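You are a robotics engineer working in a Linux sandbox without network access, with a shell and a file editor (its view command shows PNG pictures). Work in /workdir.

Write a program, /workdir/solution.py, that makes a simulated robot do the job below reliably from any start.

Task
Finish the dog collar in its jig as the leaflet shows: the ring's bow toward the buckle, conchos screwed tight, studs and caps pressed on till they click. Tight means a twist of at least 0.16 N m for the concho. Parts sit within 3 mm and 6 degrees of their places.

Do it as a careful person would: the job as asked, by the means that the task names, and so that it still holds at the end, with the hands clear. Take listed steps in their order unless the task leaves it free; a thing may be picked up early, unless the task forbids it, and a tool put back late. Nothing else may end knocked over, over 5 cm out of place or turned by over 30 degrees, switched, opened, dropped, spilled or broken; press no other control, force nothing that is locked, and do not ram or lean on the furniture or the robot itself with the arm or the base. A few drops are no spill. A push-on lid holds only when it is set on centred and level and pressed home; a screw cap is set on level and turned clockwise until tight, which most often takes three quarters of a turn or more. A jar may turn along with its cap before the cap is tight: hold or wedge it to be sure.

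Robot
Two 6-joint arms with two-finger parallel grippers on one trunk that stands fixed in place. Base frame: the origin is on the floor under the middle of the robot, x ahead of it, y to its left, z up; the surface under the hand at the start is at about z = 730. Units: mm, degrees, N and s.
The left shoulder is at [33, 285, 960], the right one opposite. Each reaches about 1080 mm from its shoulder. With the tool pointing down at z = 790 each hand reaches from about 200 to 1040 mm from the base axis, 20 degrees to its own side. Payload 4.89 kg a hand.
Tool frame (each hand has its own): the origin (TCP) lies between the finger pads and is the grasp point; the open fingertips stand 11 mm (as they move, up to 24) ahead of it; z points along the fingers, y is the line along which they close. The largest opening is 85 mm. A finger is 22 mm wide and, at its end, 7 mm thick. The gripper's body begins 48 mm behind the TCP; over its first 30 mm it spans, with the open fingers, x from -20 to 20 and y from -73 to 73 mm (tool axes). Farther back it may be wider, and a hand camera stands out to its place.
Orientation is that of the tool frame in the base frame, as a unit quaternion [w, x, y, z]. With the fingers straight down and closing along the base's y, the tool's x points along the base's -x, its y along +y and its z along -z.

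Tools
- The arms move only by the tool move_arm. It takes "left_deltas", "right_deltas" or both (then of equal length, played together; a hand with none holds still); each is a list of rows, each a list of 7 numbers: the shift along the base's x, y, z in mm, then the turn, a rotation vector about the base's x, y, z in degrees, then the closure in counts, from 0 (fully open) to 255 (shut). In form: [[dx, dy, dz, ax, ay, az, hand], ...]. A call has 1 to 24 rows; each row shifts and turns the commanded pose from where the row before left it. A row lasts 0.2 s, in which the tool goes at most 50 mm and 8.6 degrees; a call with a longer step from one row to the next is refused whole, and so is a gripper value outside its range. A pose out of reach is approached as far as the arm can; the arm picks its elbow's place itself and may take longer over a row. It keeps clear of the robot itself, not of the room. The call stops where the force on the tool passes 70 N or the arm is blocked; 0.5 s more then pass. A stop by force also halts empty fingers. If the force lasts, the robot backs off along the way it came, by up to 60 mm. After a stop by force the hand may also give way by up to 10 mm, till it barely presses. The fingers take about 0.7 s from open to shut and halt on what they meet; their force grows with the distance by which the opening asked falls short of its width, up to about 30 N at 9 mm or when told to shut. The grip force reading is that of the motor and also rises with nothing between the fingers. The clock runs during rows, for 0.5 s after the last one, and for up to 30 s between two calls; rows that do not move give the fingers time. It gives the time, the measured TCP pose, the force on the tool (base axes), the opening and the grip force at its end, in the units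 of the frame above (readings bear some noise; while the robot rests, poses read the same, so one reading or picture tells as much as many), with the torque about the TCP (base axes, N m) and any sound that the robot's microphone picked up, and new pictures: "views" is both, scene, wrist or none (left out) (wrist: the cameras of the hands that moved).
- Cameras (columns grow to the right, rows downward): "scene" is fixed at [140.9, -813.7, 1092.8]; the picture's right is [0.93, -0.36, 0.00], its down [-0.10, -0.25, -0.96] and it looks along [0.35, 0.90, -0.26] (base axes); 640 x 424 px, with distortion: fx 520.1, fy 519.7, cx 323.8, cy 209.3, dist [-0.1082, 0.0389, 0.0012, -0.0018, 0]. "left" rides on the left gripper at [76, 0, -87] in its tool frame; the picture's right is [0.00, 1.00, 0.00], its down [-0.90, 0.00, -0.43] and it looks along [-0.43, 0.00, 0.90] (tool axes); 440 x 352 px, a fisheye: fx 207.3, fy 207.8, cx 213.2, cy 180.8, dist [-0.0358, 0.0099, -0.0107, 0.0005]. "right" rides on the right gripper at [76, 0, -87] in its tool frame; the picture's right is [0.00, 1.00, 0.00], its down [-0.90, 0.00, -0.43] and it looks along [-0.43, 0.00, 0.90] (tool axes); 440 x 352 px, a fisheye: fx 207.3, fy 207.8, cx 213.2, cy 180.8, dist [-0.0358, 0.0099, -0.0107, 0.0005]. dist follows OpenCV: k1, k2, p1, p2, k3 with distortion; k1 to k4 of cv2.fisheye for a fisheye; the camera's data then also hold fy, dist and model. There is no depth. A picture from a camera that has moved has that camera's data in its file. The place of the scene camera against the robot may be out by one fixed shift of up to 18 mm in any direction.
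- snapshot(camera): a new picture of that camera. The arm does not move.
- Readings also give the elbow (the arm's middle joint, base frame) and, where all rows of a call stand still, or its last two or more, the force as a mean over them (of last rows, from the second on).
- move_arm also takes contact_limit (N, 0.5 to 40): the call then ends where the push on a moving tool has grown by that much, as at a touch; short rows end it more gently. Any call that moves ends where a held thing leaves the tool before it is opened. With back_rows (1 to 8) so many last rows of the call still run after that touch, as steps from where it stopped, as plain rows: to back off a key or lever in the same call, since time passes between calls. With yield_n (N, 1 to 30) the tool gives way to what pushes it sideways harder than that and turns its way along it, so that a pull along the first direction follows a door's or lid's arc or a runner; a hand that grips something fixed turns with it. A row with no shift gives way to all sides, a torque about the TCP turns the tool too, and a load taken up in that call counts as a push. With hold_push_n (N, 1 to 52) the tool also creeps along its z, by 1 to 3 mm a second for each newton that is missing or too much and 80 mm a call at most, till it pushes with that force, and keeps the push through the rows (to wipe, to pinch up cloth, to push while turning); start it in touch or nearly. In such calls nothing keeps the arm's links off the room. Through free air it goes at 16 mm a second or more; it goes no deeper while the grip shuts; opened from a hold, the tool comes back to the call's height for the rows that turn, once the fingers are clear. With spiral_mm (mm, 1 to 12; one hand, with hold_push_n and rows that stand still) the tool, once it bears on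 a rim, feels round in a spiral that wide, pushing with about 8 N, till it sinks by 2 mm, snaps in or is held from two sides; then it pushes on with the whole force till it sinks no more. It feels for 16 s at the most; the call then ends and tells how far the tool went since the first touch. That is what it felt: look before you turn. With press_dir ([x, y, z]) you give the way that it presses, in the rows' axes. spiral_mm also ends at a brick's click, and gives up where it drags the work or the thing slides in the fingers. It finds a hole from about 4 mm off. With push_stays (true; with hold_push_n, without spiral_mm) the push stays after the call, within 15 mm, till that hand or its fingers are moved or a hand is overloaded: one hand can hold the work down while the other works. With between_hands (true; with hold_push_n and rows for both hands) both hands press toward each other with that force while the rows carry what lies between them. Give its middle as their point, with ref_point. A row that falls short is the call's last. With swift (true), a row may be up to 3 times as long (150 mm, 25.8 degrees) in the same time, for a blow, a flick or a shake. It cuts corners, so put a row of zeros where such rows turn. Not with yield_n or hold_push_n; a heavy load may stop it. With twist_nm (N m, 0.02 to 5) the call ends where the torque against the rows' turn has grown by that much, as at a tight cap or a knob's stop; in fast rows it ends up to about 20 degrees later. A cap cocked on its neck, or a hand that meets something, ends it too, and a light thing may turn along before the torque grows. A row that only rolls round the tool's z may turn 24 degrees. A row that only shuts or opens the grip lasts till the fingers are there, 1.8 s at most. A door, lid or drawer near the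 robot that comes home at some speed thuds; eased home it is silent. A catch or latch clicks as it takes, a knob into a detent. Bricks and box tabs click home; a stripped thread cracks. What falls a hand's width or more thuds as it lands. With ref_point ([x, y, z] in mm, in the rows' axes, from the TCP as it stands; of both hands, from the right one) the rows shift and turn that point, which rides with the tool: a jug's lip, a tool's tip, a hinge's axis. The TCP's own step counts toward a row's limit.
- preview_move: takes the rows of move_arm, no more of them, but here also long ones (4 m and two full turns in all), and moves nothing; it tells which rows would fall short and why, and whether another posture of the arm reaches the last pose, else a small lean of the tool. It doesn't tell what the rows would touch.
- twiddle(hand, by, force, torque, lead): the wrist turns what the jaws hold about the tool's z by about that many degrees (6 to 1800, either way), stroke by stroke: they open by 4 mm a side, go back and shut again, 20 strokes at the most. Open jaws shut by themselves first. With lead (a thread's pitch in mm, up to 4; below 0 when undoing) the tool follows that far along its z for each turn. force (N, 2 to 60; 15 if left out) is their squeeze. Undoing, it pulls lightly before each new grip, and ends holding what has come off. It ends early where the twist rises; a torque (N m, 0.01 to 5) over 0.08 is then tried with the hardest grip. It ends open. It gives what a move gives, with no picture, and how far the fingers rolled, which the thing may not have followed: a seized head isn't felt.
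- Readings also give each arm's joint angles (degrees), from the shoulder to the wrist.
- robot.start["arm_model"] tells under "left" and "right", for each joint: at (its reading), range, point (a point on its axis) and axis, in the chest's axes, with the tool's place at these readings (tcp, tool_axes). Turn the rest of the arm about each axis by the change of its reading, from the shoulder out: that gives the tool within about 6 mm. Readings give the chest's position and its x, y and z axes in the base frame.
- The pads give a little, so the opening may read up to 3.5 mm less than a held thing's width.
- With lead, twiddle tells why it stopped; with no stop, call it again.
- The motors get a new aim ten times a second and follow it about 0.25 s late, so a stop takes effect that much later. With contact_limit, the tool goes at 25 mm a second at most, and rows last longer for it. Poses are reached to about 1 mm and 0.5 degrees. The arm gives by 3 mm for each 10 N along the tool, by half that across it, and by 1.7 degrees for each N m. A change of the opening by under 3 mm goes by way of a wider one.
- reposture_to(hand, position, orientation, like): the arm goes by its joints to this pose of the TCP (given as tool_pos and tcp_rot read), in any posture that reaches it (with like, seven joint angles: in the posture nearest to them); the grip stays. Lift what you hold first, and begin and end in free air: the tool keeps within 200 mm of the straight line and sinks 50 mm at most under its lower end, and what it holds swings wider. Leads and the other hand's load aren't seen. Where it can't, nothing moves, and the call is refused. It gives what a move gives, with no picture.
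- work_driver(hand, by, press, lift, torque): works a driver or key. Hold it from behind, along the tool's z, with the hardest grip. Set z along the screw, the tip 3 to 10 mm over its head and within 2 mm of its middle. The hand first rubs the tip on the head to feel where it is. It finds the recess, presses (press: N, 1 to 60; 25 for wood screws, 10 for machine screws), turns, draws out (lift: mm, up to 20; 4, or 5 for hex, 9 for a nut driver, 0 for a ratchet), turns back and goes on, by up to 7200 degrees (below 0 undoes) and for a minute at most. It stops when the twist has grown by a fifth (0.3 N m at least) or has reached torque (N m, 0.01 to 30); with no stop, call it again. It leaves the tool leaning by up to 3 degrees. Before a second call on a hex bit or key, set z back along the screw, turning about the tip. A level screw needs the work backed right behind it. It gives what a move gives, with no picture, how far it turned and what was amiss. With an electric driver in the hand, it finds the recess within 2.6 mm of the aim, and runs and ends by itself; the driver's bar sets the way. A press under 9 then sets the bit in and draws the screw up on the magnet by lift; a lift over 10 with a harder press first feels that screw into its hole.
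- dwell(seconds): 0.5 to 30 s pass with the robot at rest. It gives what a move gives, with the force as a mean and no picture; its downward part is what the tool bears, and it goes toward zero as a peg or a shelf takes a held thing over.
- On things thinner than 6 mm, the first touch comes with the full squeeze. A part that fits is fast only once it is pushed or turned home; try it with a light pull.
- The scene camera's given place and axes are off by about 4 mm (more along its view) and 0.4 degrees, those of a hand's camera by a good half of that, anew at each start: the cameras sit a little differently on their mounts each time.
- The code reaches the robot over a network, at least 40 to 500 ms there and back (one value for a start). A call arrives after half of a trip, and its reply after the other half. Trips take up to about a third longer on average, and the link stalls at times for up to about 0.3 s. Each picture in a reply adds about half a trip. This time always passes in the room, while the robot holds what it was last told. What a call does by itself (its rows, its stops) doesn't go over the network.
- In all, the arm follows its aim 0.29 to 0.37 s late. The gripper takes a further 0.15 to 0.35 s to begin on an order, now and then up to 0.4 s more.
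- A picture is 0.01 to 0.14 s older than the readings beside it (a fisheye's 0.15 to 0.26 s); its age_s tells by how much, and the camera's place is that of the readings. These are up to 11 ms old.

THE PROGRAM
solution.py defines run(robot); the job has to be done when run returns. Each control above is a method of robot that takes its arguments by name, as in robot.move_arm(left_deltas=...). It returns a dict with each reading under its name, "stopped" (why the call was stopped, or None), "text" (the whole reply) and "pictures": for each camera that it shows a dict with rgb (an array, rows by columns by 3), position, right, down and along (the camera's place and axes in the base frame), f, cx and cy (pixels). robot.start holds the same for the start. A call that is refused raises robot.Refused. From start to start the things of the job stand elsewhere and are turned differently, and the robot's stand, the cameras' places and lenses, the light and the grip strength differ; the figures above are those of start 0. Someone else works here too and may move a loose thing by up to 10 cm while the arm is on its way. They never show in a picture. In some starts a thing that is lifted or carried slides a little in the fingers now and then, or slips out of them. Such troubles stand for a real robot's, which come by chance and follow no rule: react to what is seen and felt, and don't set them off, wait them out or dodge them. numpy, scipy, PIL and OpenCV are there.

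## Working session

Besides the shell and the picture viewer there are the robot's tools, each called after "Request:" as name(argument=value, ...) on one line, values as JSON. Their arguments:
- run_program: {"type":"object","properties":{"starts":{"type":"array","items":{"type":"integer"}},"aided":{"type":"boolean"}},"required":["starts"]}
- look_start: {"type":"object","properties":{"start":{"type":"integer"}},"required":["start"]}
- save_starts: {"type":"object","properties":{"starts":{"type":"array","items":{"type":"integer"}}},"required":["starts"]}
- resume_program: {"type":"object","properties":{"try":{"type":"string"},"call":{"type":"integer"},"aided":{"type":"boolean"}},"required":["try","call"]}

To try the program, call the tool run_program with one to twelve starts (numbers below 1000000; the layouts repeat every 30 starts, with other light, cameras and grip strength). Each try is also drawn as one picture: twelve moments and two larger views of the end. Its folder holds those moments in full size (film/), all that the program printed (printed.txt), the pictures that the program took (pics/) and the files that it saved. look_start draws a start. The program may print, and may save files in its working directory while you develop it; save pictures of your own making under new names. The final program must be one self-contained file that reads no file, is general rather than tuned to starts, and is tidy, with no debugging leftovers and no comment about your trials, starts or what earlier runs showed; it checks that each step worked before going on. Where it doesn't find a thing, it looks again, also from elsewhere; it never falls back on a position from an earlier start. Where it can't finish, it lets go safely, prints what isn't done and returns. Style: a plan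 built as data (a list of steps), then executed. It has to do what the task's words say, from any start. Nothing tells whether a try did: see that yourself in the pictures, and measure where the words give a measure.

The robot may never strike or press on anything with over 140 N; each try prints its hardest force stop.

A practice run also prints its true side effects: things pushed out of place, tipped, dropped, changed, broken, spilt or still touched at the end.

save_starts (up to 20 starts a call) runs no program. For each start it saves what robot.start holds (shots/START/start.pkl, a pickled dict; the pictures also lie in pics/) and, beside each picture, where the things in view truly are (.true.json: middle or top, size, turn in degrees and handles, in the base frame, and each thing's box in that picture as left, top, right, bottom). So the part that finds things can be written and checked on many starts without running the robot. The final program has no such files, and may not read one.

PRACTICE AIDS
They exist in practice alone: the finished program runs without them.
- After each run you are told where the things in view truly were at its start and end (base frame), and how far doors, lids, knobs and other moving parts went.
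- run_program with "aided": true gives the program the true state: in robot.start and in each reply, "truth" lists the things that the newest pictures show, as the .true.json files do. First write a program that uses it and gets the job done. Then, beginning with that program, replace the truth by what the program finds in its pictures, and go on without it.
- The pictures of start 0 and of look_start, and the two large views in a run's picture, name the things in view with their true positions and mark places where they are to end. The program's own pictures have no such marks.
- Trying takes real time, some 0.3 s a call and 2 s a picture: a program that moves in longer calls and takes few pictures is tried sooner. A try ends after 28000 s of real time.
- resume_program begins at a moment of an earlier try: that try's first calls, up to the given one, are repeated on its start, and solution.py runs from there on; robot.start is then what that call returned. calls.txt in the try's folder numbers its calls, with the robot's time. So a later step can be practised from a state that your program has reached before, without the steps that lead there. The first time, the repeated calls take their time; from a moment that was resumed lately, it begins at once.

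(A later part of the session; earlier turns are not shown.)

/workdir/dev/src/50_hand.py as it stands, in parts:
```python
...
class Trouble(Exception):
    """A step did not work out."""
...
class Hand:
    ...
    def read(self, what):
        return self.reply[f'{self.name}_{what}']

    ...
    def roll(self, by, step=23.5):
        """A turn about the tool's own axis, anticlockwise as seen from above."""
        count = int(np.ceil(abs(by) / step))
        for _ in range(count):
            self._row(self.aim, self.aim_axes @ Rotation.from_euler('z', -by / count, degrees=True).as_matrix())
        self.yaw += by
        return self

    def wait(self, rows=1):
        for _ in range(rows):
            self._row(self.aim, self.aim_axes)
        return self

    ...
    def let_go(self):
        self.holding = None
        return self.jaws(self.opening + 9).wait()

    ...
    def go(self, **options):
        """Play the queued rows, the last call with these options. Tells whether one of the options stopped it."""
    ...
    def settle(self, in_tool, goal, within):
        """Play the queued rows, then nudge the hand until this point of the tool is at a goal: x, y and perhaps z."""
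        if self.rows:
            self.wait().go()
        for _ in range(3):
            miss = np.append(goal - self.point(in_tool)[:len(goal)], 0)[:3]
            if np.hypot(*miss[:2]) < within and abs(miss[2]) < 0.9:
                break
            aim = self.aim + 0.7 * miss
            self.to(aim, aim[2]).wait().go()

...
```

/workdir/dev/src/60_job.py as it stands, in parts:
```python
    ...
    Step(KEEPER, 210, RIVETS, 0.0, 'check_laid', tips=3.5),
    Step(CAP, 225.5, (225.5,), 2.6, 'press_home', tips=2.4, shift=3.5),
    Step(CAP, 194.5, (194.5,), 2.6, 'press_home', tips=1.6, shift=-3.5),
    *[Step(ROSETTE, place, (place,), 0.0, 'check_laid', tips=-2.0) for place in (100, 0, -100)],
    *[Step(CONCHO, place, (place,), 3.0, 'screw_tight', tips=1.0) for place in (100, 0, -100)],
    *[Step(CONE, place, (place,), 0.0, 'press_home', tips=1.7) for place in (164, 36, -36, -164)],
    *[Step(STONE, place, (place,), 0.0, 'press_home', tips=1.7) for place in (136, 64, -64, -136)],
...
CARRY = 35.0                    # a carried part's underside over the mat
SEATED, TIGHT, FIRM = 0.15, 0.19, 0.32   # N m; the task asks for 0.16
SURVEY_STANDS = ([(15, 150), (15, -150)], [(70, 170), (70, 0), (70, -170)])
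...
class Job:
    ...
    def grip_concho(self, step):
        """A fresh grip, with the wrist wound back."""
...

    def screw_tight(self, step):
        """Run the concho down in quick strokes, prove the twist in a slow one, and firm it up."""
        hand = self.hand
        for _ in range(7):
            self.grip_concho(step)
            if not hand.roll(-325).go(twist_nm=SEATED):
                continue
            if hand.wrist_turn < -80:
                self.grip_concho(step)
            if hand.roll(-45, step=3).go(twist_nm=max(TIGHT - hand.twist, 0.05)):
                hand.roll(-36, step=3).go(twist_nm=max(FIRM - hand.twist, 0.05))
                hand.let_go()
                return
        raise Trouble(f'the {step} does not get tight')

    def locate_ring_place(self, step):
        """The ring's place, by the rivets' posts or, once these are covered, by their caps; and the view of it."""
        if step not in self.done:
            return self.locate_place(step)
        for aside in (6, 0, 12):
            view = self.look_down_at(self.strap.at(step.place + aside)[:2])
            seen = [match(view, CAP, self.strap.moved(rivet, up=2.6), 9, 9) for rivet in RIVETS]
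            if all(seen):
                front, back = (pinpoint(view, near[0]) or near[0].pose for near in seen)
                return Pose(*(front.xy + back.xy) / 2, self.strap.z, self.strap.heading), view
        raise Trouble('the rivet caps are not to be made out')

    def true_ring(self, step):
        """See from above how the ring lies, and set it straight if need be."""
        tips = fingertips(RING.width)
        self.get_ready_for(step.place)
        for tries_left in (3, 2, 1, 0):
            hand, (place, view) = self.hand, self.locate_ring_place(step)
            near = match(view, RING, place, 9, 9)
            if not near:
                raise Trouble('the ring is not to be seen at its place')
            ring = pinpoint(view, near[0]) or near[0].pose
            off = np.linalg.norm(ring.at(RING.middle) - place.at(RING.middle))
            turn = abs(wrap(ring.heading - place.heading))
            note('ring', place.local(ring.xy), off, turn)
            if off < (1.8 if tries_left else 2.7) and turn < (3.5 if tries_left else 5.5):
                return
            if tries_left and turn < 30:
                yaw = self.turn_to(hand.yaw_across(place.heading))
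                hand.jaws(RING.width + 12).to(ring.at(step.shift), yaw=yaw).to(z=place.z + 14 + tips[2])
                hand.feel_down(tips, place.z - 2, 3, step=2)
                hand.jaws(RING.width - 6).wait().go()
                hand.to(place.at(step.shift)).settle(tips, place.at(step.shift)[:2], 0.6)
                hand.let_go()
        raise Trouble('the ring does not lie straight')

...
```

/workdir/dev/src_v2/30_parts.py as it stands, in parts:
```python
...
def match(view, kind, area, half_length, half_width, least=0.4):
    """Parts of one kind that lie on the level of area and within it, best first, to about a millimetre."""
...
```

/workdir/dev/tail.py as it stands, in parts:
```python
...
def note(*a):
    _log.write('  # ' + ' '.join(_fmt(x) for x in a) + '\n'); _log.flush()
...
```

View /tmp/leaf.png

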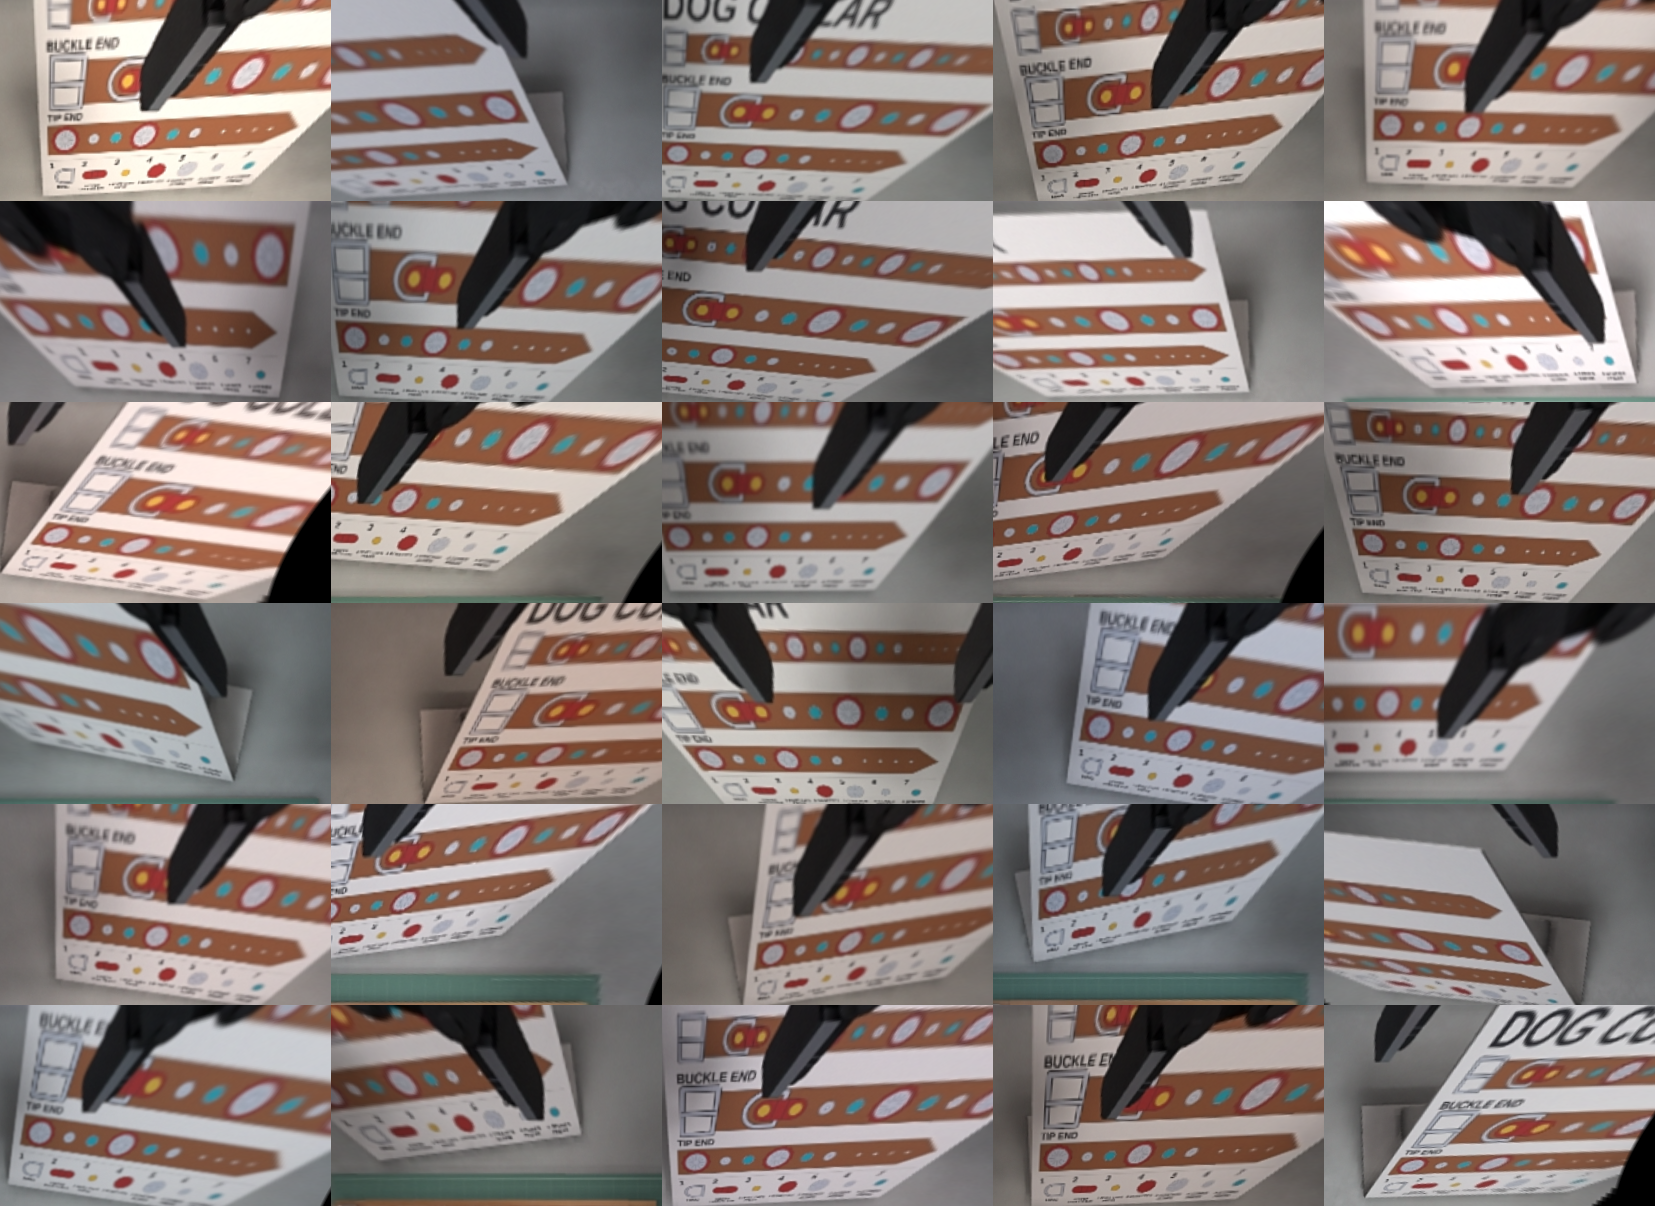

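View /tmp/a.png

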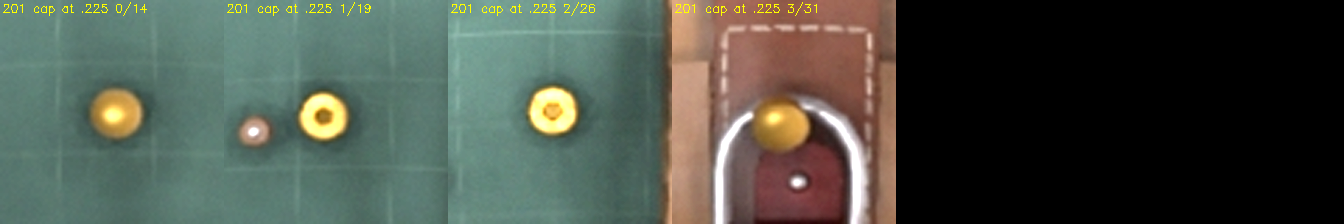

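```bash
cd /workdir; python3 - <<'E'
import glob,re,collections,numpy as np
W={'ring':35.8,'keeper':20,'rivet cap':12,'rosette':34,'concho':26,'cone':13,'stone':14}
reach=lambda o: np.sqrt(57.5**2-(o/2-5.7)**2)-33.17
d=collections.defaultdict(list); th=collections.Counter(); n=collections.Counter()
for f in sorted(glob.glob('runs/02[23]*/log.txt')+glob.glob('runs/02[23]*/*/log.txt')):
    step=None
    for l in open(f):
        m=re.match(r'\s*# STEP (.*) at (\S+)',l)
        if m: step=m.group(1); key=step+(m.group(2) if 'cap' in step else ''); n[key]+=1
        m=re.match(r'\s*# origin \[(\S+) (\S+) (\S+)\]',l)
        if m: d[key].append(float(m.group(3))-reach(W[step]))
        if '# thumb' in l: th[key]+=1
for k,v in d.items(): print(k,len(v),np.round(np.percentile(v,[0,10,50,90,100]),2),'thumb',th[k],'of',n[k])
E
grep -l "TROUBLE" runs/*/log.txt | tr '\n' ' '; echo; for f in runs/*/log.txt; do if ! grep -q DROP $f; then grep -H -B2 -E "TROUBLE.*(slipped|held thing)" $f | cut -c1-200; fi; done
```

```text
ring 16 [-2.46 -2.08 -1.65 -1.25 -1.17] thumb 0 of 16
keeper 16 [2.74 3.23 3.47 4.03 4.36] thumb 0 of 16
rivet cap+225.5 18 [1.41 1.91 2.58 2.94 3.28] thumb 3 of 16
rivet cap+194.5 16 [1.33 1.38 1.76 2.31 2.47] thumb 0 of 16
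rosette 47 [-2.9  -2.58 -2.06 -1.39 -1.08] thumb 0 of 48
concho 46 [0.19 0.54 1.1  1.59 1.69] thumb 0 of 45
cone 60 [0.92 1.39 1.92 2.43 2.72] thumb 0 of 60
stone 61 [1.21 1.42 1.92 2.39 2.62] thumb 0 of 60
runs/018_start60/log.txt runs/018_start69/log.txt runs/019_start2/log.txt runs/019_start3/log.txt runs/020_start69/log.txt runs/020_start74/log.txt runs/021_start100/log.txt runs/021_start101/log.txt runs/021_start103/log.txt runs/021_start116/log.txt runs/022_start137/log.txt runs/022_start140/log.txt runs/023_start201/log.txt runs/023_start225/log.txt 
runs/018_start60/log.txt-  # origin [-0.06 -0.39 25.50]
runs/018_start60/log.txt-1321 1963.3 r locate_place/look_down_at/look n19 {'views': 'wrist'} p[433.1, 244.6, 814.0] e[89.8, 0.0, -0.0] j6 -39 F[-0.5, -0.5, -1.0] T[0.04, -0.01, -0.01] w0.3 stopped in 
runs/018_start60/log.txt:  # TROUBLE the cone slipped out of the fingers
runs/019_start2/log.txt-  # gripped 0.00 58.70 [-1.28 0.87 6.34]
runs/019_start2/log.txt-53 128.9 l _run_code/exp_drop/look n7 {'views': 'wrist'} p[288.8, -20.8, 786.1] e[-90.2, 0.2, 0.0] j6 -43 F[0.2, 0.1, 0.0] T[0.01, -0.04, 0.01] w0.0 stopped in row 4 (left hand
runs/019_start2/log.txt:  # TROUBLE the left arm did not get there: stopped in row 4 (left hand): the held thing left the tool; the commanded pose is now the measured one
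runs/019_start3/log.txt-  # gripped 0.00 58.03 [-1.00 0.46 5.95]
runs/019_start3/log.txt-132 286.9 l _run_code/exp_drop/look n7 {'views': 'wrist'} p[286.3, -91.2, 789.2] e[-89.8, 0.0, 0.2] j6 -38 F[-0.5, -0.2, -0.3] T[0.02, 0.04, 0.0] w0.0 stopped in row 4 (left ha
runs/019_start3/log.txt:  # TROUBLE the left arm did not get there: stopped in row 4 (left hand): the held thing left the tool; the commanded pose is now the measured one
runs/020_start69/log.txt-12 42.4 l bring/pick/feel_down n4 {'contact_limit': 4} p[390.4, 174.8, 776.9] e[-90.6, -0.2, -0.0] j6 -73 F[0.2, -0.6, -0.3] T[0.02, 0.03, 0.01] w45.1   
runs/020_start69/log.txt-13 44.1 l _run_code/bring/pick n1  p[389.8, 175.1, 776.5] e[-90.6, 0.0, -0.0] j6 -73 F[-0.06, -0.15, 2.51] T[0.03, 0.02, -0.03] w23.0 stopped in row 1 (left hand): the held th
runs/020_start69/log.txt:  # TROUBLE the left arm did not get there: stopped in row 1 (left hand): the held thing left the tool; the commanded pose is now the measured one
runs/022_start140/log.txt-  # origin [0.50 0.39 24.61]
runs/022_start140/log.txt-110 313.0 l bring/set_on/settle n18  p[427.9, -57.1, 803.0] e[-90.0, 0.2, -0.0] j6 -50 F[0.4, 0.2, 0.1] T[0.02, 0.02, -0.04] w14.2 stopped in row 15 (left hand): the held thi
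runs/022_start140/log.txt:  # TROUBLE the concho slipped out of the fingers
runs/023_start201/log.txt-31 93.7 l bring/pick/feel_down n5 {'contact_limit': 4} p[441.2, 310.3, 780.4] e[-90.6, -0.2, -0.0] j6 -94 F[-0.3, -0.1, 0.3] T[0.05, 0.0, 0.0] w22.3   
runs/023_start201/log.txt-32 95.1 l _run_code/bring/pick n1  p[441.2, 310.3, 780.3] e[-90.6, -0.2, -0.0] j6 -94 F[0.28, -0.04, 2.74] T[-0.01, -0.01, 0.01] w0.0 stopped in row 1 (left hand): the held t
runs/023_start201/log.txt:  # TROUBLE the left arm did not get there: stopped in row 1 (left hand): the held thing left the tool; the commanded pose is now the measured one
runs/023_start225/log.txt-  # origin [0.53 -0.25 26.75]
runs/023_start225/log.txt-201 641.3 l bring/set_on/settle n24  p[440.5, 39.3, 806.2] e[-89.7, -0.2, -0.5] j6 -59 F[-0.4, -1.7, -0.6] T[0.12, -0.06, 0.02] w2.7 stopped in row 17 (left hand): the held t
runs/023_start225/log.txt:  # TROUBLE the stone slipped out of the fingers
```

```bash
cd /workdir; ls runs | tr '\n' ' '; ls runs/023_start225; cat dev/st.sh; cat dev/lg.py; cat dev/h2.py; cat dev/h3.py
```

```text
002_start1 004_start0 005_start0 006_start0 007_start0 008_start0 009_start0 009_start10 010_start0 011_start0 012_start0 013_start9 014_start9 015_start0 015_start21 015_start9 016_start31 016_start32 016_start33 016_start34 016_start35 016_start37 016_start40 016_start43 016_start44 016_start56 016_start58 016_start59 017_start43 018_start60 018_start69 018_start70 018_start74 019_start0 019_start1 019_start2 019_start3 020_start51 020_start60 020_start69 020_start74 021_start100 021_start101 021_start103 021_start116 022_start129 022_start130 022_start137 022_start140 022_start146 022_start152 022_start165 022_start173 023_start137 023_start187 023_start199 023_start201 023_start214 023_start225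 023_start238 023_start249 calls.txt
film
film.png
log.txt
pics
printed.txt
shots.pkl
solution.py
#!/bin/bash
# st.sh RUN step-regex
awk -v pat="$2" '/# STEP/{on=($0~pat)} on' /workdir/runs/$1/log.txt | grep -v "# parts" | sed -E "s/\{'stops so far': '[^']*'\}?//; s/\{'stops so far.*//; s/stopped in row ([0-9]+) \(\w+ hand\): (.{0,22})[^{]*/STOP\1 \2 /; s/_run_module_as_main.|_run_code.|look_down_at.|take_up_again.|\{'views': 'wrist'\}//g; s/,//g; s/ T\[[^]]*\]//; s/ j6 \S+//; s/'contact_limit': /cl/; s/ F\[-?[01]\.[0-9]+ -?[01]\.[0-9]+ -?[01]\.[0-9]+\]//; s/ +/ /g" | cut -c1-${3:-150}
import sys,re
# lg.py run first last [regex]
L=open('/workdir/runs/%s/log.txt'%sys.argv[1]).read().split('\n')
a,b=int(sys.argv[2]),int(sys.argv[3]); n=0
for l in L:
    m=re.match(r'(\d+) ',l)
    if m: n=int(m.group(1))
    if not a<=n<=b: continue
    if len(sys.argv)>4 and not re.search(sys.argv[4],l): continue
    l=re.sub(r"_run_module_as_main/|_run_code/|look_down_at/|\{'views': 'wrist'\} |'stops so far': '[^']*'|[,']",'',l)
    l=re.sub(r'stopped in row (\d+) \(\w+ hand\): (.{0,28})[^{]*',r'STOP\1 \2 ',l).replace('the force on the tool change','F').replace('contact_limit: ','cl')
    l=re.sub(r' T\[(\S+) (\S+) (\S+)\]',lambda m:m.group(0) if max(abs(float(x)) for x in m.groups())>.065 else '',l)
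    l=re.sub(r' F\[(\S+) (\S+) (\S+)\]',lambda m:m.group(0) if max(abs(float(x)) for x in m.groups())>1.25 else '',l)
    print(re.sub(r' +',' ',l)[:220])
import pickle, numpy as np, cv2, sys
tiles=[]
for a in sys.argv[2:]:
    run,idx=a.split(':')
    S=pickle.load(open('runs/%s/shots.pkl'%run,'rb'))
    for i in map(int,idx.split(',')):
        im=np.asarray(S[i][2]['rgb']).copy()
        im=cv2.resize(im[10:250,93:333],None,fx=1.4,fy=1.4,interpolation=cv2.INTER_CUBIC)
        cv2.putText(im,'%s %d'%(run[-7:],i),(2,12),0,0.45,(255,255,0),1); tiles.append(im)
n=4
while len(tiles)%n: tiles.append(tiles[0]*0)
sheet=np.vstack([np.hstack(tiles[i:i+n]) for i in range(0,len(tiles),n)])
cv2.imwrite(sys.argv[1],sheet[...,::-1]); print(sheet.shape)
# h3.py out.png RUN:step-regex[:n,n] ...  crops round each pinpointed part (scale 4) 
import pickle, numpy as np, cv2, sys, re
exec(''.join(open(f).read() for f in sorted(__import__('glob').glob('/workdir/dev/src/*.py'))))
tiles=[]; cache={}
for a in sys.argv[2:]:
    run,pat,*idx=a.split(':')
    if run not in cache: cache[run]=pickle.load(open('/workdir/runs/%s/shots.pkl'%run,'rb'))
    S=cache[run]; on=False; got=[]
    for l in open('/workdir/runs/%s/log.txt'%run):
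        if '# STEP' in l: on=bool(re.search(pat.replace("+","."),l))
        m=re.search(r'PIC(\d+)',l)
        if m: pic=int(m.group(1))
        if on and '# pinpoint' in l: got.append(pic)
    for n in (map(int,idx[0].split(',')) if idx else range(len(got))):
        i=got[n]; v=View(S[i][2]); c=v.project([*v.position[:2],755]).astype(int)
        im=np.asarray(S[i][2]['rgb'])[max(c[1]-40,0):c[1]+40,c[0]-40:c[0]+40]
        im=cv2.resize(im,(224,224),interpolation=cv2.INTER_CUBIC)
        im=np.clip(im*(110/np.median(im)),0,255).astype(np.uint8) if np.median(im)<80 else im
        cv2.putText(im,'%s %s %d/%d'%(run[-3:],pat[:12],n,i),(2,12),0,0.4,(255,255,0),1); tiles.append(im)
n=6
while len(tiles)%n: tiles.append(tiles[0]*0)
cv2.imwrite(sys.argv[1],np.vstack([np.hstack(tiles[i:i+n]) for i in range(0,len(tiles),n)])[...,::-1])
```

```bash
cd /workdir; cat runs/023_start225/printed.txt | cut -c1-600 | head -20; ls runs/023_start225/pics | head; cat dev/sc.py; python3 dev/sc.py 023 | cut -c1-200
```

```text
stone at +136 mm: the stone slipped out of the fingers
The collar is finished.
000_left.json
000_left.png
000_right.json
000_right.png
000_scene.json
000_scene.png
002_left.json
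002_left.png
004_left.json
004_left.png
import re,sys,glob
for f in sorted(sum((glob.glob('/workdir/runs/%s*/log.txt'%a) for a in sys.argv[1:]),[])):
    out=[];j=None
    for l in open(f):
        if '# STEP concho' in l: out.append('\n   '); tot=0
        m=re.search(r'# lowered (\S+)',l)
        if m and out and 'cone' not in cur and 'concho' in cur: out.append('lo'+m.group(1))
        m2=re.search(r'# STEP (.*)',l)
        if m2: cur=m2.group(1)
        m=re.search(r' j6 (\S+) F\[.*?\] T\[\S+ \S+ (\S+)\] w(\S+)',l)
        if m:
            side=1 if l.split()[2]=='l' else -1
            if 'twist_nm' in l:
                d=side*(j-float(m.group(1))); tot+=d
                if 'stopped' in l or tot>990: out.append('%d%s(lim %.2f, T%s w%s)'%(tot,'S' if 'stopped' in l else '',float(re.search(r"twist_nm': (?:np.float64\()?([0-9.]+)",l).group(1)),m.group(2),m.group(3)))
            j=float(m.group(1))
            if 'crack' in l: out.append('CRACK')
    print(f.split('/')[-2],' '.join(out))
023_start137 
    lo6.80 1076S(lim 0.15, T-0.02 w24.9) 1106S(lim 0.21, T-0.13 w24.9) 1141(lim 0.45, T0.08 w25.5) 
    lo4.70 1101S(lim 0.15, T-0.13 w24.8) 1122S(lim 0.32, T-0.06 w24.8) 1157(lim 0.38, T0.18 w24.8) 
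    lo4.90 1078S(lim 0.15, T-0.14 w24.9) 1100S(lim 0.33, T-0.03 w24.9) 1135(lim 0.35, T0.23 w24.9)
023_start187 
    lo4.70 1078S(lim 0.15, T-0.05 w25.0) 1107S(lim 0.24, T-0.2 w24.9) 1133S(lim 0.52, T-0.03 w25.4) 
    lo4.40 1086S(lim 0.15, T-0.12 w24.7) 1104S(lim 0.31, T-0.23 w24.7) 1125S(lim 0.55, T0.01 w25.5) 
    lo4.90 1079S(lim 0.15, T-0.17 w24.8) 1100S(lim 0.36, T-0.25 w24.8) 1135(lim 0.57, T0.2 w26.2)
023_start199 
    lo4.80 1076S(lim 0.15, T-0.11 w25.9) 1117S(lim 0.30, T-0.16 w24.6) 1152(lim 0.48, T0.12 w25.5) 
    lo6.60 1089S(lim 0.15, T-0.17 w24.9) 1112S(lim 0.36, T-0.13 w24.9) 1148(lim 0.45, T-0.03 w25.1) 
    lo6.60 1082S(lim 0.15, T-0.17 w24.6) 1104S(lim 0.36, T-0.12 w24.6) 1111S(lim 0.44, T0.02 w25.2)
023_start201 
    lo4.70 1070S(lim 0.15, T-0.17 w24.9) 1093S(lim 0.36, T-0.15 w24.9) 1103S(lim 0.47, T-0.07 w25.1) 
    lo6.60 1075S(lim 0.15, T-0.13 w25.5) 1115S(lim 0.32, T-0.23 w25.0) 1135S(lim 0.55, T-0.02 w25.1) 
    lo5.40 1088S(lim 0.15, T-0.14 w24.5) 1106S(lim 0.33, T-0.16 w24.5) 1120S(lim 0.48, T-0.15 w24.5)
023_start214 
    lo4.70 1078S(lim 0.15, T-0.08 w24.6) 1106S(lim 0.27, T-0.23 w24.6) 1131S(lim 0.55, T-0.04 w25.4) 
    lo6.90 1084S(lim 0.15, T-0.16 w24.7) 1105S(lim 0.35, T-0.27 w24.7) 1140(lim 0.59, T0.17 w26.3) 
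    lo4.90 1076S(lim 0.15, T-0.15 w24.7) 1095S(lim 0.34, T-0.18 w24.7) 1109S(lim 0.50, T-0.06 w25.2)
023_start225 
    lo6.20 1099S(lim 0.15, T-0.16 w24.9) 1141(lim 0.35, T0.02 w24.9) 1147S(lim 0.15, T-0.13 w25.9) 1190(lim 0.32, T0.06 w25.6) 1218S(lim 0.15, T0.0 w25.2) 1218S(lim 0.19, T0.01 w25.2) 1253(lim 0.31, T
    lo4.40 1088S(lim 0.15, T-0.16 w24.8) 1130(lim 0.35, T-0.01 w25.1) 1153S(lim 0.15, T0.0 w25.5) 1152S(lim 0.19, T-0.04 w25.2) 1187(lim 0.36, T0.26 w25.2) 
    lo4.40 1083S(lim 0.15, T-0.15 w24.8) 1125(lim 0.34, T0.02 w24.8) 1139S(lim 0.15, T0.0 w25.1) 1138S(lim 0.19, T0.01 w25.1) 1173(lim 0.31, T0.25 w25.1)
023_start238 
    lo4.50 1095S(lim 0.15, T-0.19 w24.7) 1139(lim 0.38, T0.05 w25.5) 1140S(lim 0.15, T-0.12 w25.6) 1170S(lim 0.31, T-0.04 w25.2) 1206(lim 0.36, T0.24 w24.8) 
    lo7.30 lo4.40 1078S(lim 0.15, T-0.12 w25.7) 1101S(lim 0.31, T-0.05 w24.7) 1137(lim 0.37, T0.15 w24.7) 
    lo5.00 1076S(lim 0.15, T-0.13 w25.5) 1095S(lim 0.32, T-0.02 w25.5) 1131(lim 0.34, T0.24 w24.9)
023_start249 
    lo4.50 1088S(lim 0.15, T-0.16 w24.9) 1109S(lim 0.35, T-0.06 w24.9) 1112S(lim 0.38, T-0.02 w25.2) 
    lo4.60 1082S(lim 0.15, T-0.21 w25.2) 1122(lim 0.40, T0.1 w26.2) 1144S(lim 0.15, T0.04 w25.2) 1143S(lim 0.15, T0.02 w25.2) 1144S(lim 0.30, T0.02 w25.2) 
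    lo4.20 1097S(lim 0.15, T-0.2 w24.8) 1140(lim 0.39, T0.09 w25.4) 1145S(lim 0.15, T-0.03 w25.7) 1143S(lim 0.22, T-0.06 w25.7) 1178(lim 0.38, T0.31 w25.7)
```

```bash
cd /workdir; awk '/# STEP/{on=($0~"concho at .0")} on' runs/023_start225/log.txt | sed -E "s/_run_code.//; s/\{'stops so far.*//" | cut -c1-260 | tail -22
```

```text
115 369.4 l bring/set_on/settle n18  p[486.4, -3.7, 796.7] e[-89.7, -0.2, -0.1] j6 -58 F[0.2, -0.1, -0.1] T[-0.01, -0.02, -0.01] w24.9   
116 370.8 l bring/set_on/settle n2  p[484.6, -5.0, 796.8] e[-89.7, -0.2, -0.1] j6 -58 F[0.6, 0.5, 0.4] T[0.01, -0.02, 0.0] w24.9   
117 373.5 l bring/set_on/feel_down n9 {'contact_limit': 5} p[484.5, -5.4, 791.3] e[-89.7, -0.2, -0.1] j6 -58 F[0.7, 0.0, 0.8] T[-0.05, -0.05, -0.01] w24.9 stopped in row 9 (left hand): the force on the tool changed by as much as was asked; the commanded p {'st
  # lowered 4.40 [-0.46 0.30]
118 377.6 l screw_tight/grip_concho/settle n14  p[484.5, -4.8, 790.3] e[132.9, 0.5, -0.2] j6 165 F[-0.4, -0.4, -1.3] T[-0.03, -0.01, 0.0] w33.8   
119 379.2 l screw_tight/grip_concho n1  p[484.4, -4.8, 790.3] e[132.9, 0.5, -0.2] j6 165 F[0.17, -0.3, 0.13] T[-0.03, 0.02, 0.0] w25.4   
120 383.0 l _run_module_as_main/screw_tight n14 {'twist_nm': 0.15} p[484.7, -5.3, 790.3] e[168.2, 0.4, -0.4] j6 -160 F[-0.5, 0.6, -0.1] T[-0.06, -0.03, 0.02] w24.8   
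121 387.8 l screw_tight/grip_concho/settle n17  p[484.7, -6.1, 790.7] e[132.7, 0.5, -0.2] j6 165 F[-0.3, 0.1, 0.5] T[-0.07, -0.02, 0.0] w35.3   
122 389.5 l screw_tight/grip_concho n1  p[484.7, -6.0, 790.8] e[132.6, 0.5, -0.0] j6 165 F[0.03, 0.12, 0.08] T[0.02, -0.02, 0.0] w24.7   
123 393.3 l _run_module_as_main/screw_tight n14 {'twist_nm': 0.15} p[484.5, -5.8, 790.2] e[168.1, 0.3, -0.2] j6 -160 F[0.9, 0.3, -0.5] T[0.01, -0.02, 0.02] w24.7   
124 397.9 l screw_tight/grip_concho/settle n17  p[485.0, -5.2, 790.4] e[133.0, 0.3, -0.1] j6 165 F[0.1, -0.9, -0.7] T[-0.02, -0.03, 0.01] w35.2   
125 399.6 l screw_tight/grip_concho n1  p[485.0, -5.2, 790.4] e[132.9, 0.3, -0.1] j6 165 F[-0.52, -0.14, 0.07] T[-0.02, 0.05, -0.03] w24.8   
126 403.4 l _run_module_as_main/screw_tight n14 {'twist_nm': 0.15} p[485.1, -5.1, 790.4] e[168.1, 0.3, -0.2] j6 -160 F[0.3, 0.1, 0.9] T[-0.04, 0.02, 0.01] w24.8   
127 408.3 l screw_tight/grip_concho/settle n17  p[484.8, -6.2, 790.2] e[133.0, 0.4, -0.1] j6 165 F[0.1, 0.1, 0.3] T[-0.03, 0.02, 0.01] w35.2   
128 410.3 l screw_tight/grip_concho n1  p[484.9, -6.2, 790.3] e[132.9, 0.3, -0.0] j6 165 F[0.27, 0.26, 0.09] T[-0.04, 0.01, 0.01] w24.8   
129 412.4 l _run_module_as_main/screw_tight n14 {'twist_nm': 0.15} p[485.5, -6.2, 790.5] e[19.3, -0.1, 0.2] j6 52 F[-0.5, 0.2, 0.2] T[-0.05, -0.03, -0.16] w24.8 stopped in row 7 (left hand): the torque grew by the amount asked; the commanded pose is now the me
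130 417.8 l _run_module_as_main/screw_tight n15 {'twist_nm': 0.35} p[485.1, -5.8, 790.5] e[-22.7, 0.0, -0.0] j6 10 F[-0.1, 0.0, -0.3] T[0.01, 0.02, -0.01] w25.1   
131 421.2 l screw_tight/grip_concho/settle n10  p[485.5, -6.1, 790.5] e[133.0, 0.1, 0.0] j6 165 F[-0.3, 0.7, -0.6] T[0.0, 0.0, 0.0] w35.4   
132 423.0 l screw_tight/grip_concho n1  p[485.5, -6.1, 790.5] e[132.9, 0.1, 0.0] j6 165 F[0.11, 0.22, -0.01] T[-0.02, 0.02, 0.02] w26.1   
133 424.5 l _run_module_as_main/screw_tight n14 {'twist_nm': 0.15} p[485.3, -6.2, 790.5] e[110.0, 0.3, 0.0] j6 142 F[-0.2, -0.5, -0.8] T[0.0, 0.02, 0.0] w25.5 stopped in row 3 (left hand): the torque grew by the amount asked; the commanded pose is now the mea 
134 425.7 l _run_module_as_main/screw_tight n15 {'twist_nm': 0.19} p[485.3, -6.2, 790.6] e[111.1, 0.1, 0.1] j6 143 F[-0.5, 0.7, 0.5] T[0.0, -0.04, -0.04] w25.2 stopped in row 2 (left hand): the torque grew by the amount asked; the commanded pose is now the mea
135 429.5 l _run_module_as_main/screw_tight n12 {'twist_nm': 0.36} p[485.3, -6.5, 790.5] e[76.0, 0.4, 0.1] j6 108 F[-3.8, 0.2, 0.4] T[0.02, 0.09, 0.26] w25.2   
```

```bash
cd /workdir; for f in runs/02[23]*/log.txt; do echo $(basename $(dirname $f)) $(grep -E "# ring " $f | sed 's/# ring//' | tr '\n' '|'); done; for f in runs/02[23]*/log.txt; do echo $(basename $(dirname $f)) $(grep -E "# check " $f | sed 's/# check//' | tr '\n' '|'); done | cut -c1-200
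```

```text
022_start129 [-0.71 1.31] 0.88 3.34| [-0.27 0.39] 0.71 4.24| [0.83 0.30] 0.84 0.63|
022_start130 [-1.15 0.31] 1.17 2.03| [-0.91 0.05] 1.31 3.93| [-0.03 0.61] 0.62 5.01| [0.29 0.64] 0.34 1.84|
022_start137 [-0.58 -0.06] 0.70 1.35|
022_start140 [-0.10 0.19] 0.27 1.79| [1.53 -0.64] 1.72 0.62|
022_start146 [-0.94 1.02] 1.07 2.20| [-0.00 -0.27] 0.47 0.83|
022_start152 [-0.31 0.15] 0.33 1.02| [0.96 0.15] 1.35 4.70| [0.95 1.08] 1.07 2.25|
022_start165 [-1.36 -0.22] 1.50 1.67| [1.66 -1.78] 2.89 2.41| [0.36 1.32] 1.15 0.95|
022_start173 [-0.03 -0.17] 0.78 2.53| [-0.30 0.90] 0.93 0.08|
023_start137 [0.45 -0.09] 0.67 1.69| [0.81 -0.84] 1.80 3.18|
023_start187 [-0.49 0.61] 0.68 0.57| [-0.36 1.17] 1.59 1.57|
023_start199 [-0.08 0.06] 0.44 2.04| [0.46 -0.55] 1.18 2.22|
023_start201 [-0.82 0.59] 0.84 2.52| [2.16 0.47] 2.19 3.89| [-0.91 0.25] 1.04 2.92|
023_start214 [1.11 0.88] 1.30 0.84| [1.55 0.54] 1.54 3.14|
023_start225 [-0.32 0.46] 0.33 1.68| [0.96 0.47] 0.99 0.95|
023_start238 [0.90 -0.41] 1.34 2.41| [1.84 -1.05] 2.65 3.61| [0.08 1.06] 0.94 0.51|
023_start249 [1.25 0.53] 1.31 0.61| [1.00 1.99] 2.60 1.69| [1.12 0.66] 1.18 1.13|
022_start129 0.92 [0.24 -0.07] -0.59| 0.97 [0.07 0.48] 0.00| 0.96 [0.57 0.39] 0.00| 0.96 [0.30 0.13] 0.00|
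022_start130 0.87 [-0.27 -0.01] -0.27| 0.91 [0.23 0.00] 0.00| 0.91 [0.09 -0.20] 0.00| 0.88 [-0.20 -0.23] 0.00|
022_start137 0.80 [-0.08 -0.05] -0.72| 0.79 [-0.33 -0.08] 0.00| 0.83 [0.05 -0.07] 0.00|
022_start140 0.82 [-0.13 -0.33] -0.52| 0.83 [-0.08 0.18] 0.00| 0.97 [-0.21 0.47] 0.00| 0.97 [0.35 0.41] 0.00|
022_start146 0.88 [-0.16 0.10] -0.79| 0.98 [0.28 1.04] 0.00| 0.98 [-0.17 -0.37] 0.00| 0.97 [-0.17 -0.45] 0.00|
022_start152 0.81 [0.11 -0.34] -0.12| 0.83 [0.02 -0.32] 0.00| 0.88 [0.23 -0.12] 0.00| 0.97 [0.44 0.63] 0.00|
022_start165 0.90 [-0.15 -0.38] 0.49| 0.97 [0.05 0.70] 0.00| 0.96 [-0.31 0.40] 0.00| 0.96 [-0.15 -0.01] 0.00|
022_start173 0.87 [0.16 -0.26] 0.09| 0.97 [0.36 -0.06] 0.00| 0.97 [-0.07 0.90] 0.00| 0.96 [0.29 -0.10] 0.00|
023_start137 0.81 [-0.19 -0.30] -0.50| 0.82 [0.04 -0.22] 0.00| 0.86 [0.02 -0.29] 0.00| 0.97 [0.20 0.05] 0.00|
023_start187 0.82 [-0.15 0.25] 0.54| 0.81 [0.27 0.47] 0.00| 0.84 [0.03 0.12] 0.00| 0.98 [-0.45 -0.02] 0.00|
023_start199 0.77 [-0.25 0.14] 0.14| 0.88 [0.17 -0.15] 0.00| 0.83 [0.06 -0.28] 0.00| 0.97 [-0.02 0.74] 0.00|
023_start201 0.86 [0.13 -0.40] -1.01| 0.94 [-0.10 -0.31] 0.00| 0.97 [-0.20 -0.06] 0.00| 0.97 [-0.24 0.19] 0.00|
023_start214 0.78 [0.43 -0.09] -0.72| 0.82 [-0.00 -0.31] 0.00| 0.87 [0.09 0.27] 0.00| 0.97 [0.13 -0.33] 0.00|
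023_start225 0.81 [0.45 -0.02] -0.66| 0.83 [-0.07 0.36] 0.00| 0.98 [-0.38 0.62] 0.00| 0.97 [0.30 0.36] 0.00|
023_start238 0.73 [0.20 -0.22] -0.13| 0.78 [-0.19 -0.29] 0.00| 0.87 [0.38 0.41] 0.00| 0.96 [0.38 0.02] 0.00|
023_start249 0.91 [0.24 -0.46] -1.10| 0.98 [-0.09 0.28] 0.00| 0.98 [-0.13 -0.13] 0.00| 0.97 [-0.02 -0.31] 0.00|
```

```bash
cd /workdir/dev; python3 - <<'E'
import re
p='src/60_job.py'; s=open(p).read()
s=s.replace("'press_home', tips=2.4, shift=3.5)","'press_home', tips=1.3, shift=3.5)").replace("'press_home', tips=1.6, shift=-3.5)","'press_home', tips=1.3, shift=-3.5)")
s=s.replace("'press_home', tips=1.7)","'press_home', tips=1.4)")
a=s.index("    def screw_tight"); b=s.index("    def locate_ring_place")
s=s[:a]+'''    def screw_tight(self, step):
        """Run the concho down in quick strokes; once it is seated, go on in small turns and read the twist after each."""
        hand = self.hand
        for _ in range(7):
            self.grip_concho(step)
            if not hand.roll(-325).go(twist_nm=SEATED):
                continue
            if hand.wrist_turn < -60:
                self.grip_concho(step)
            twists = [0.0]
            while len(twists) < 13 and twists[-1] < FIRM:
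                hand.roll(-7).wait().go()
                twists.append(hand.twist)
            note('twists', twists)
            if np.mean(sorted(twists)[-2:]) > TIGHT:
                hand.let_go()
                return
        raise Trouble(f'the {step} does not get tight')

'''+s[b:]
s=s.replace("SEATED, TIGHT, FIRM = 0.15, 0.19, 0.32 ","SEATED, TIGHT, FIRM = 0.15, 0.19, 0.30 ")
s=s.replace("for tries_left in (3, 2, 1, 0):\n            hand, (place","for allowance in (1.0, 1.25, 1.5, 1.75):\n            hand, (place")
s=s.replace("if off < (1.8 if tries_left else 2.7) and turn < (3.5 if tries_left else 5.5):","if off < 1.5 * allowance and turn < 3.2 * allowance:")
s=s.replace("if tries_left and turn < 30:","if turn < 30:")
open(p,'w').write(s)
p='src/50_hand.py'; s=open(p).read()
s=s.replace("abs(miss[2]) < 0.9:","abs(miss[2]) < 0.8:")
open(p,'w').write(s)
E
./build.sh; grep -n "allowance" -B3 -A16 src/60_job.py | sed -n 1,30p
```

```text
1192 ../solution.py
451-        """See from above how the ring lies, and set it straight if need be."""
452-        tips = fingertips(RING.width)
453-        self.get_ready_for(step.place)
454:        for allowance in (1.0, 1.25, 1.5, 1.75):
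455-            hand, (place, view) = self.hand, self.locate_ring_place(step)
456-            near = match(view, RING, place, 9, 9)
457-            if not near:
458-                raise Trouble('the ring is not to be seen at its place')
459-            ring = pinpoint(view, near[0]) or near[0].pose
460-            off = np.linalg.norm(ring.at(RING.middle) - place.at(RING.middle))
461-            turn = abs(wrap(ring.heading - place.heading))
462-            note('ring', place.local(ring.xy), off, turn)
463:            if off < 1.5 * allowance and turn < 3.2 * allowance:
464-                return
465-            if turn < 30:
466-                yaw = self.turn_to(hand.yaw_across(place.heading))
467-                hand.jaws(RING.width + 12).to(ring.at(step.shift), yaw=yaw).to(z=place.z + 14 + tips[2])
468-                hand.feel_down(tips, place.z - 2, 3, step=2)
469-                hand.jaws(RING.width - 6).wait().go()
470-                hand.to(place.at(step.shift)).settle(tips, place.at(step.shift)[:2], 0.6)
471-                hand.let_go()
472-        raise Trouble('the ring does not lie straight')
473-
474-    # carrying out the plan
475-
476-    def clear_hand(self):
477-        """Put down what is held, let go and lift off."""
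478-        hand = self.hand
479-        hand.drop_rows()
```

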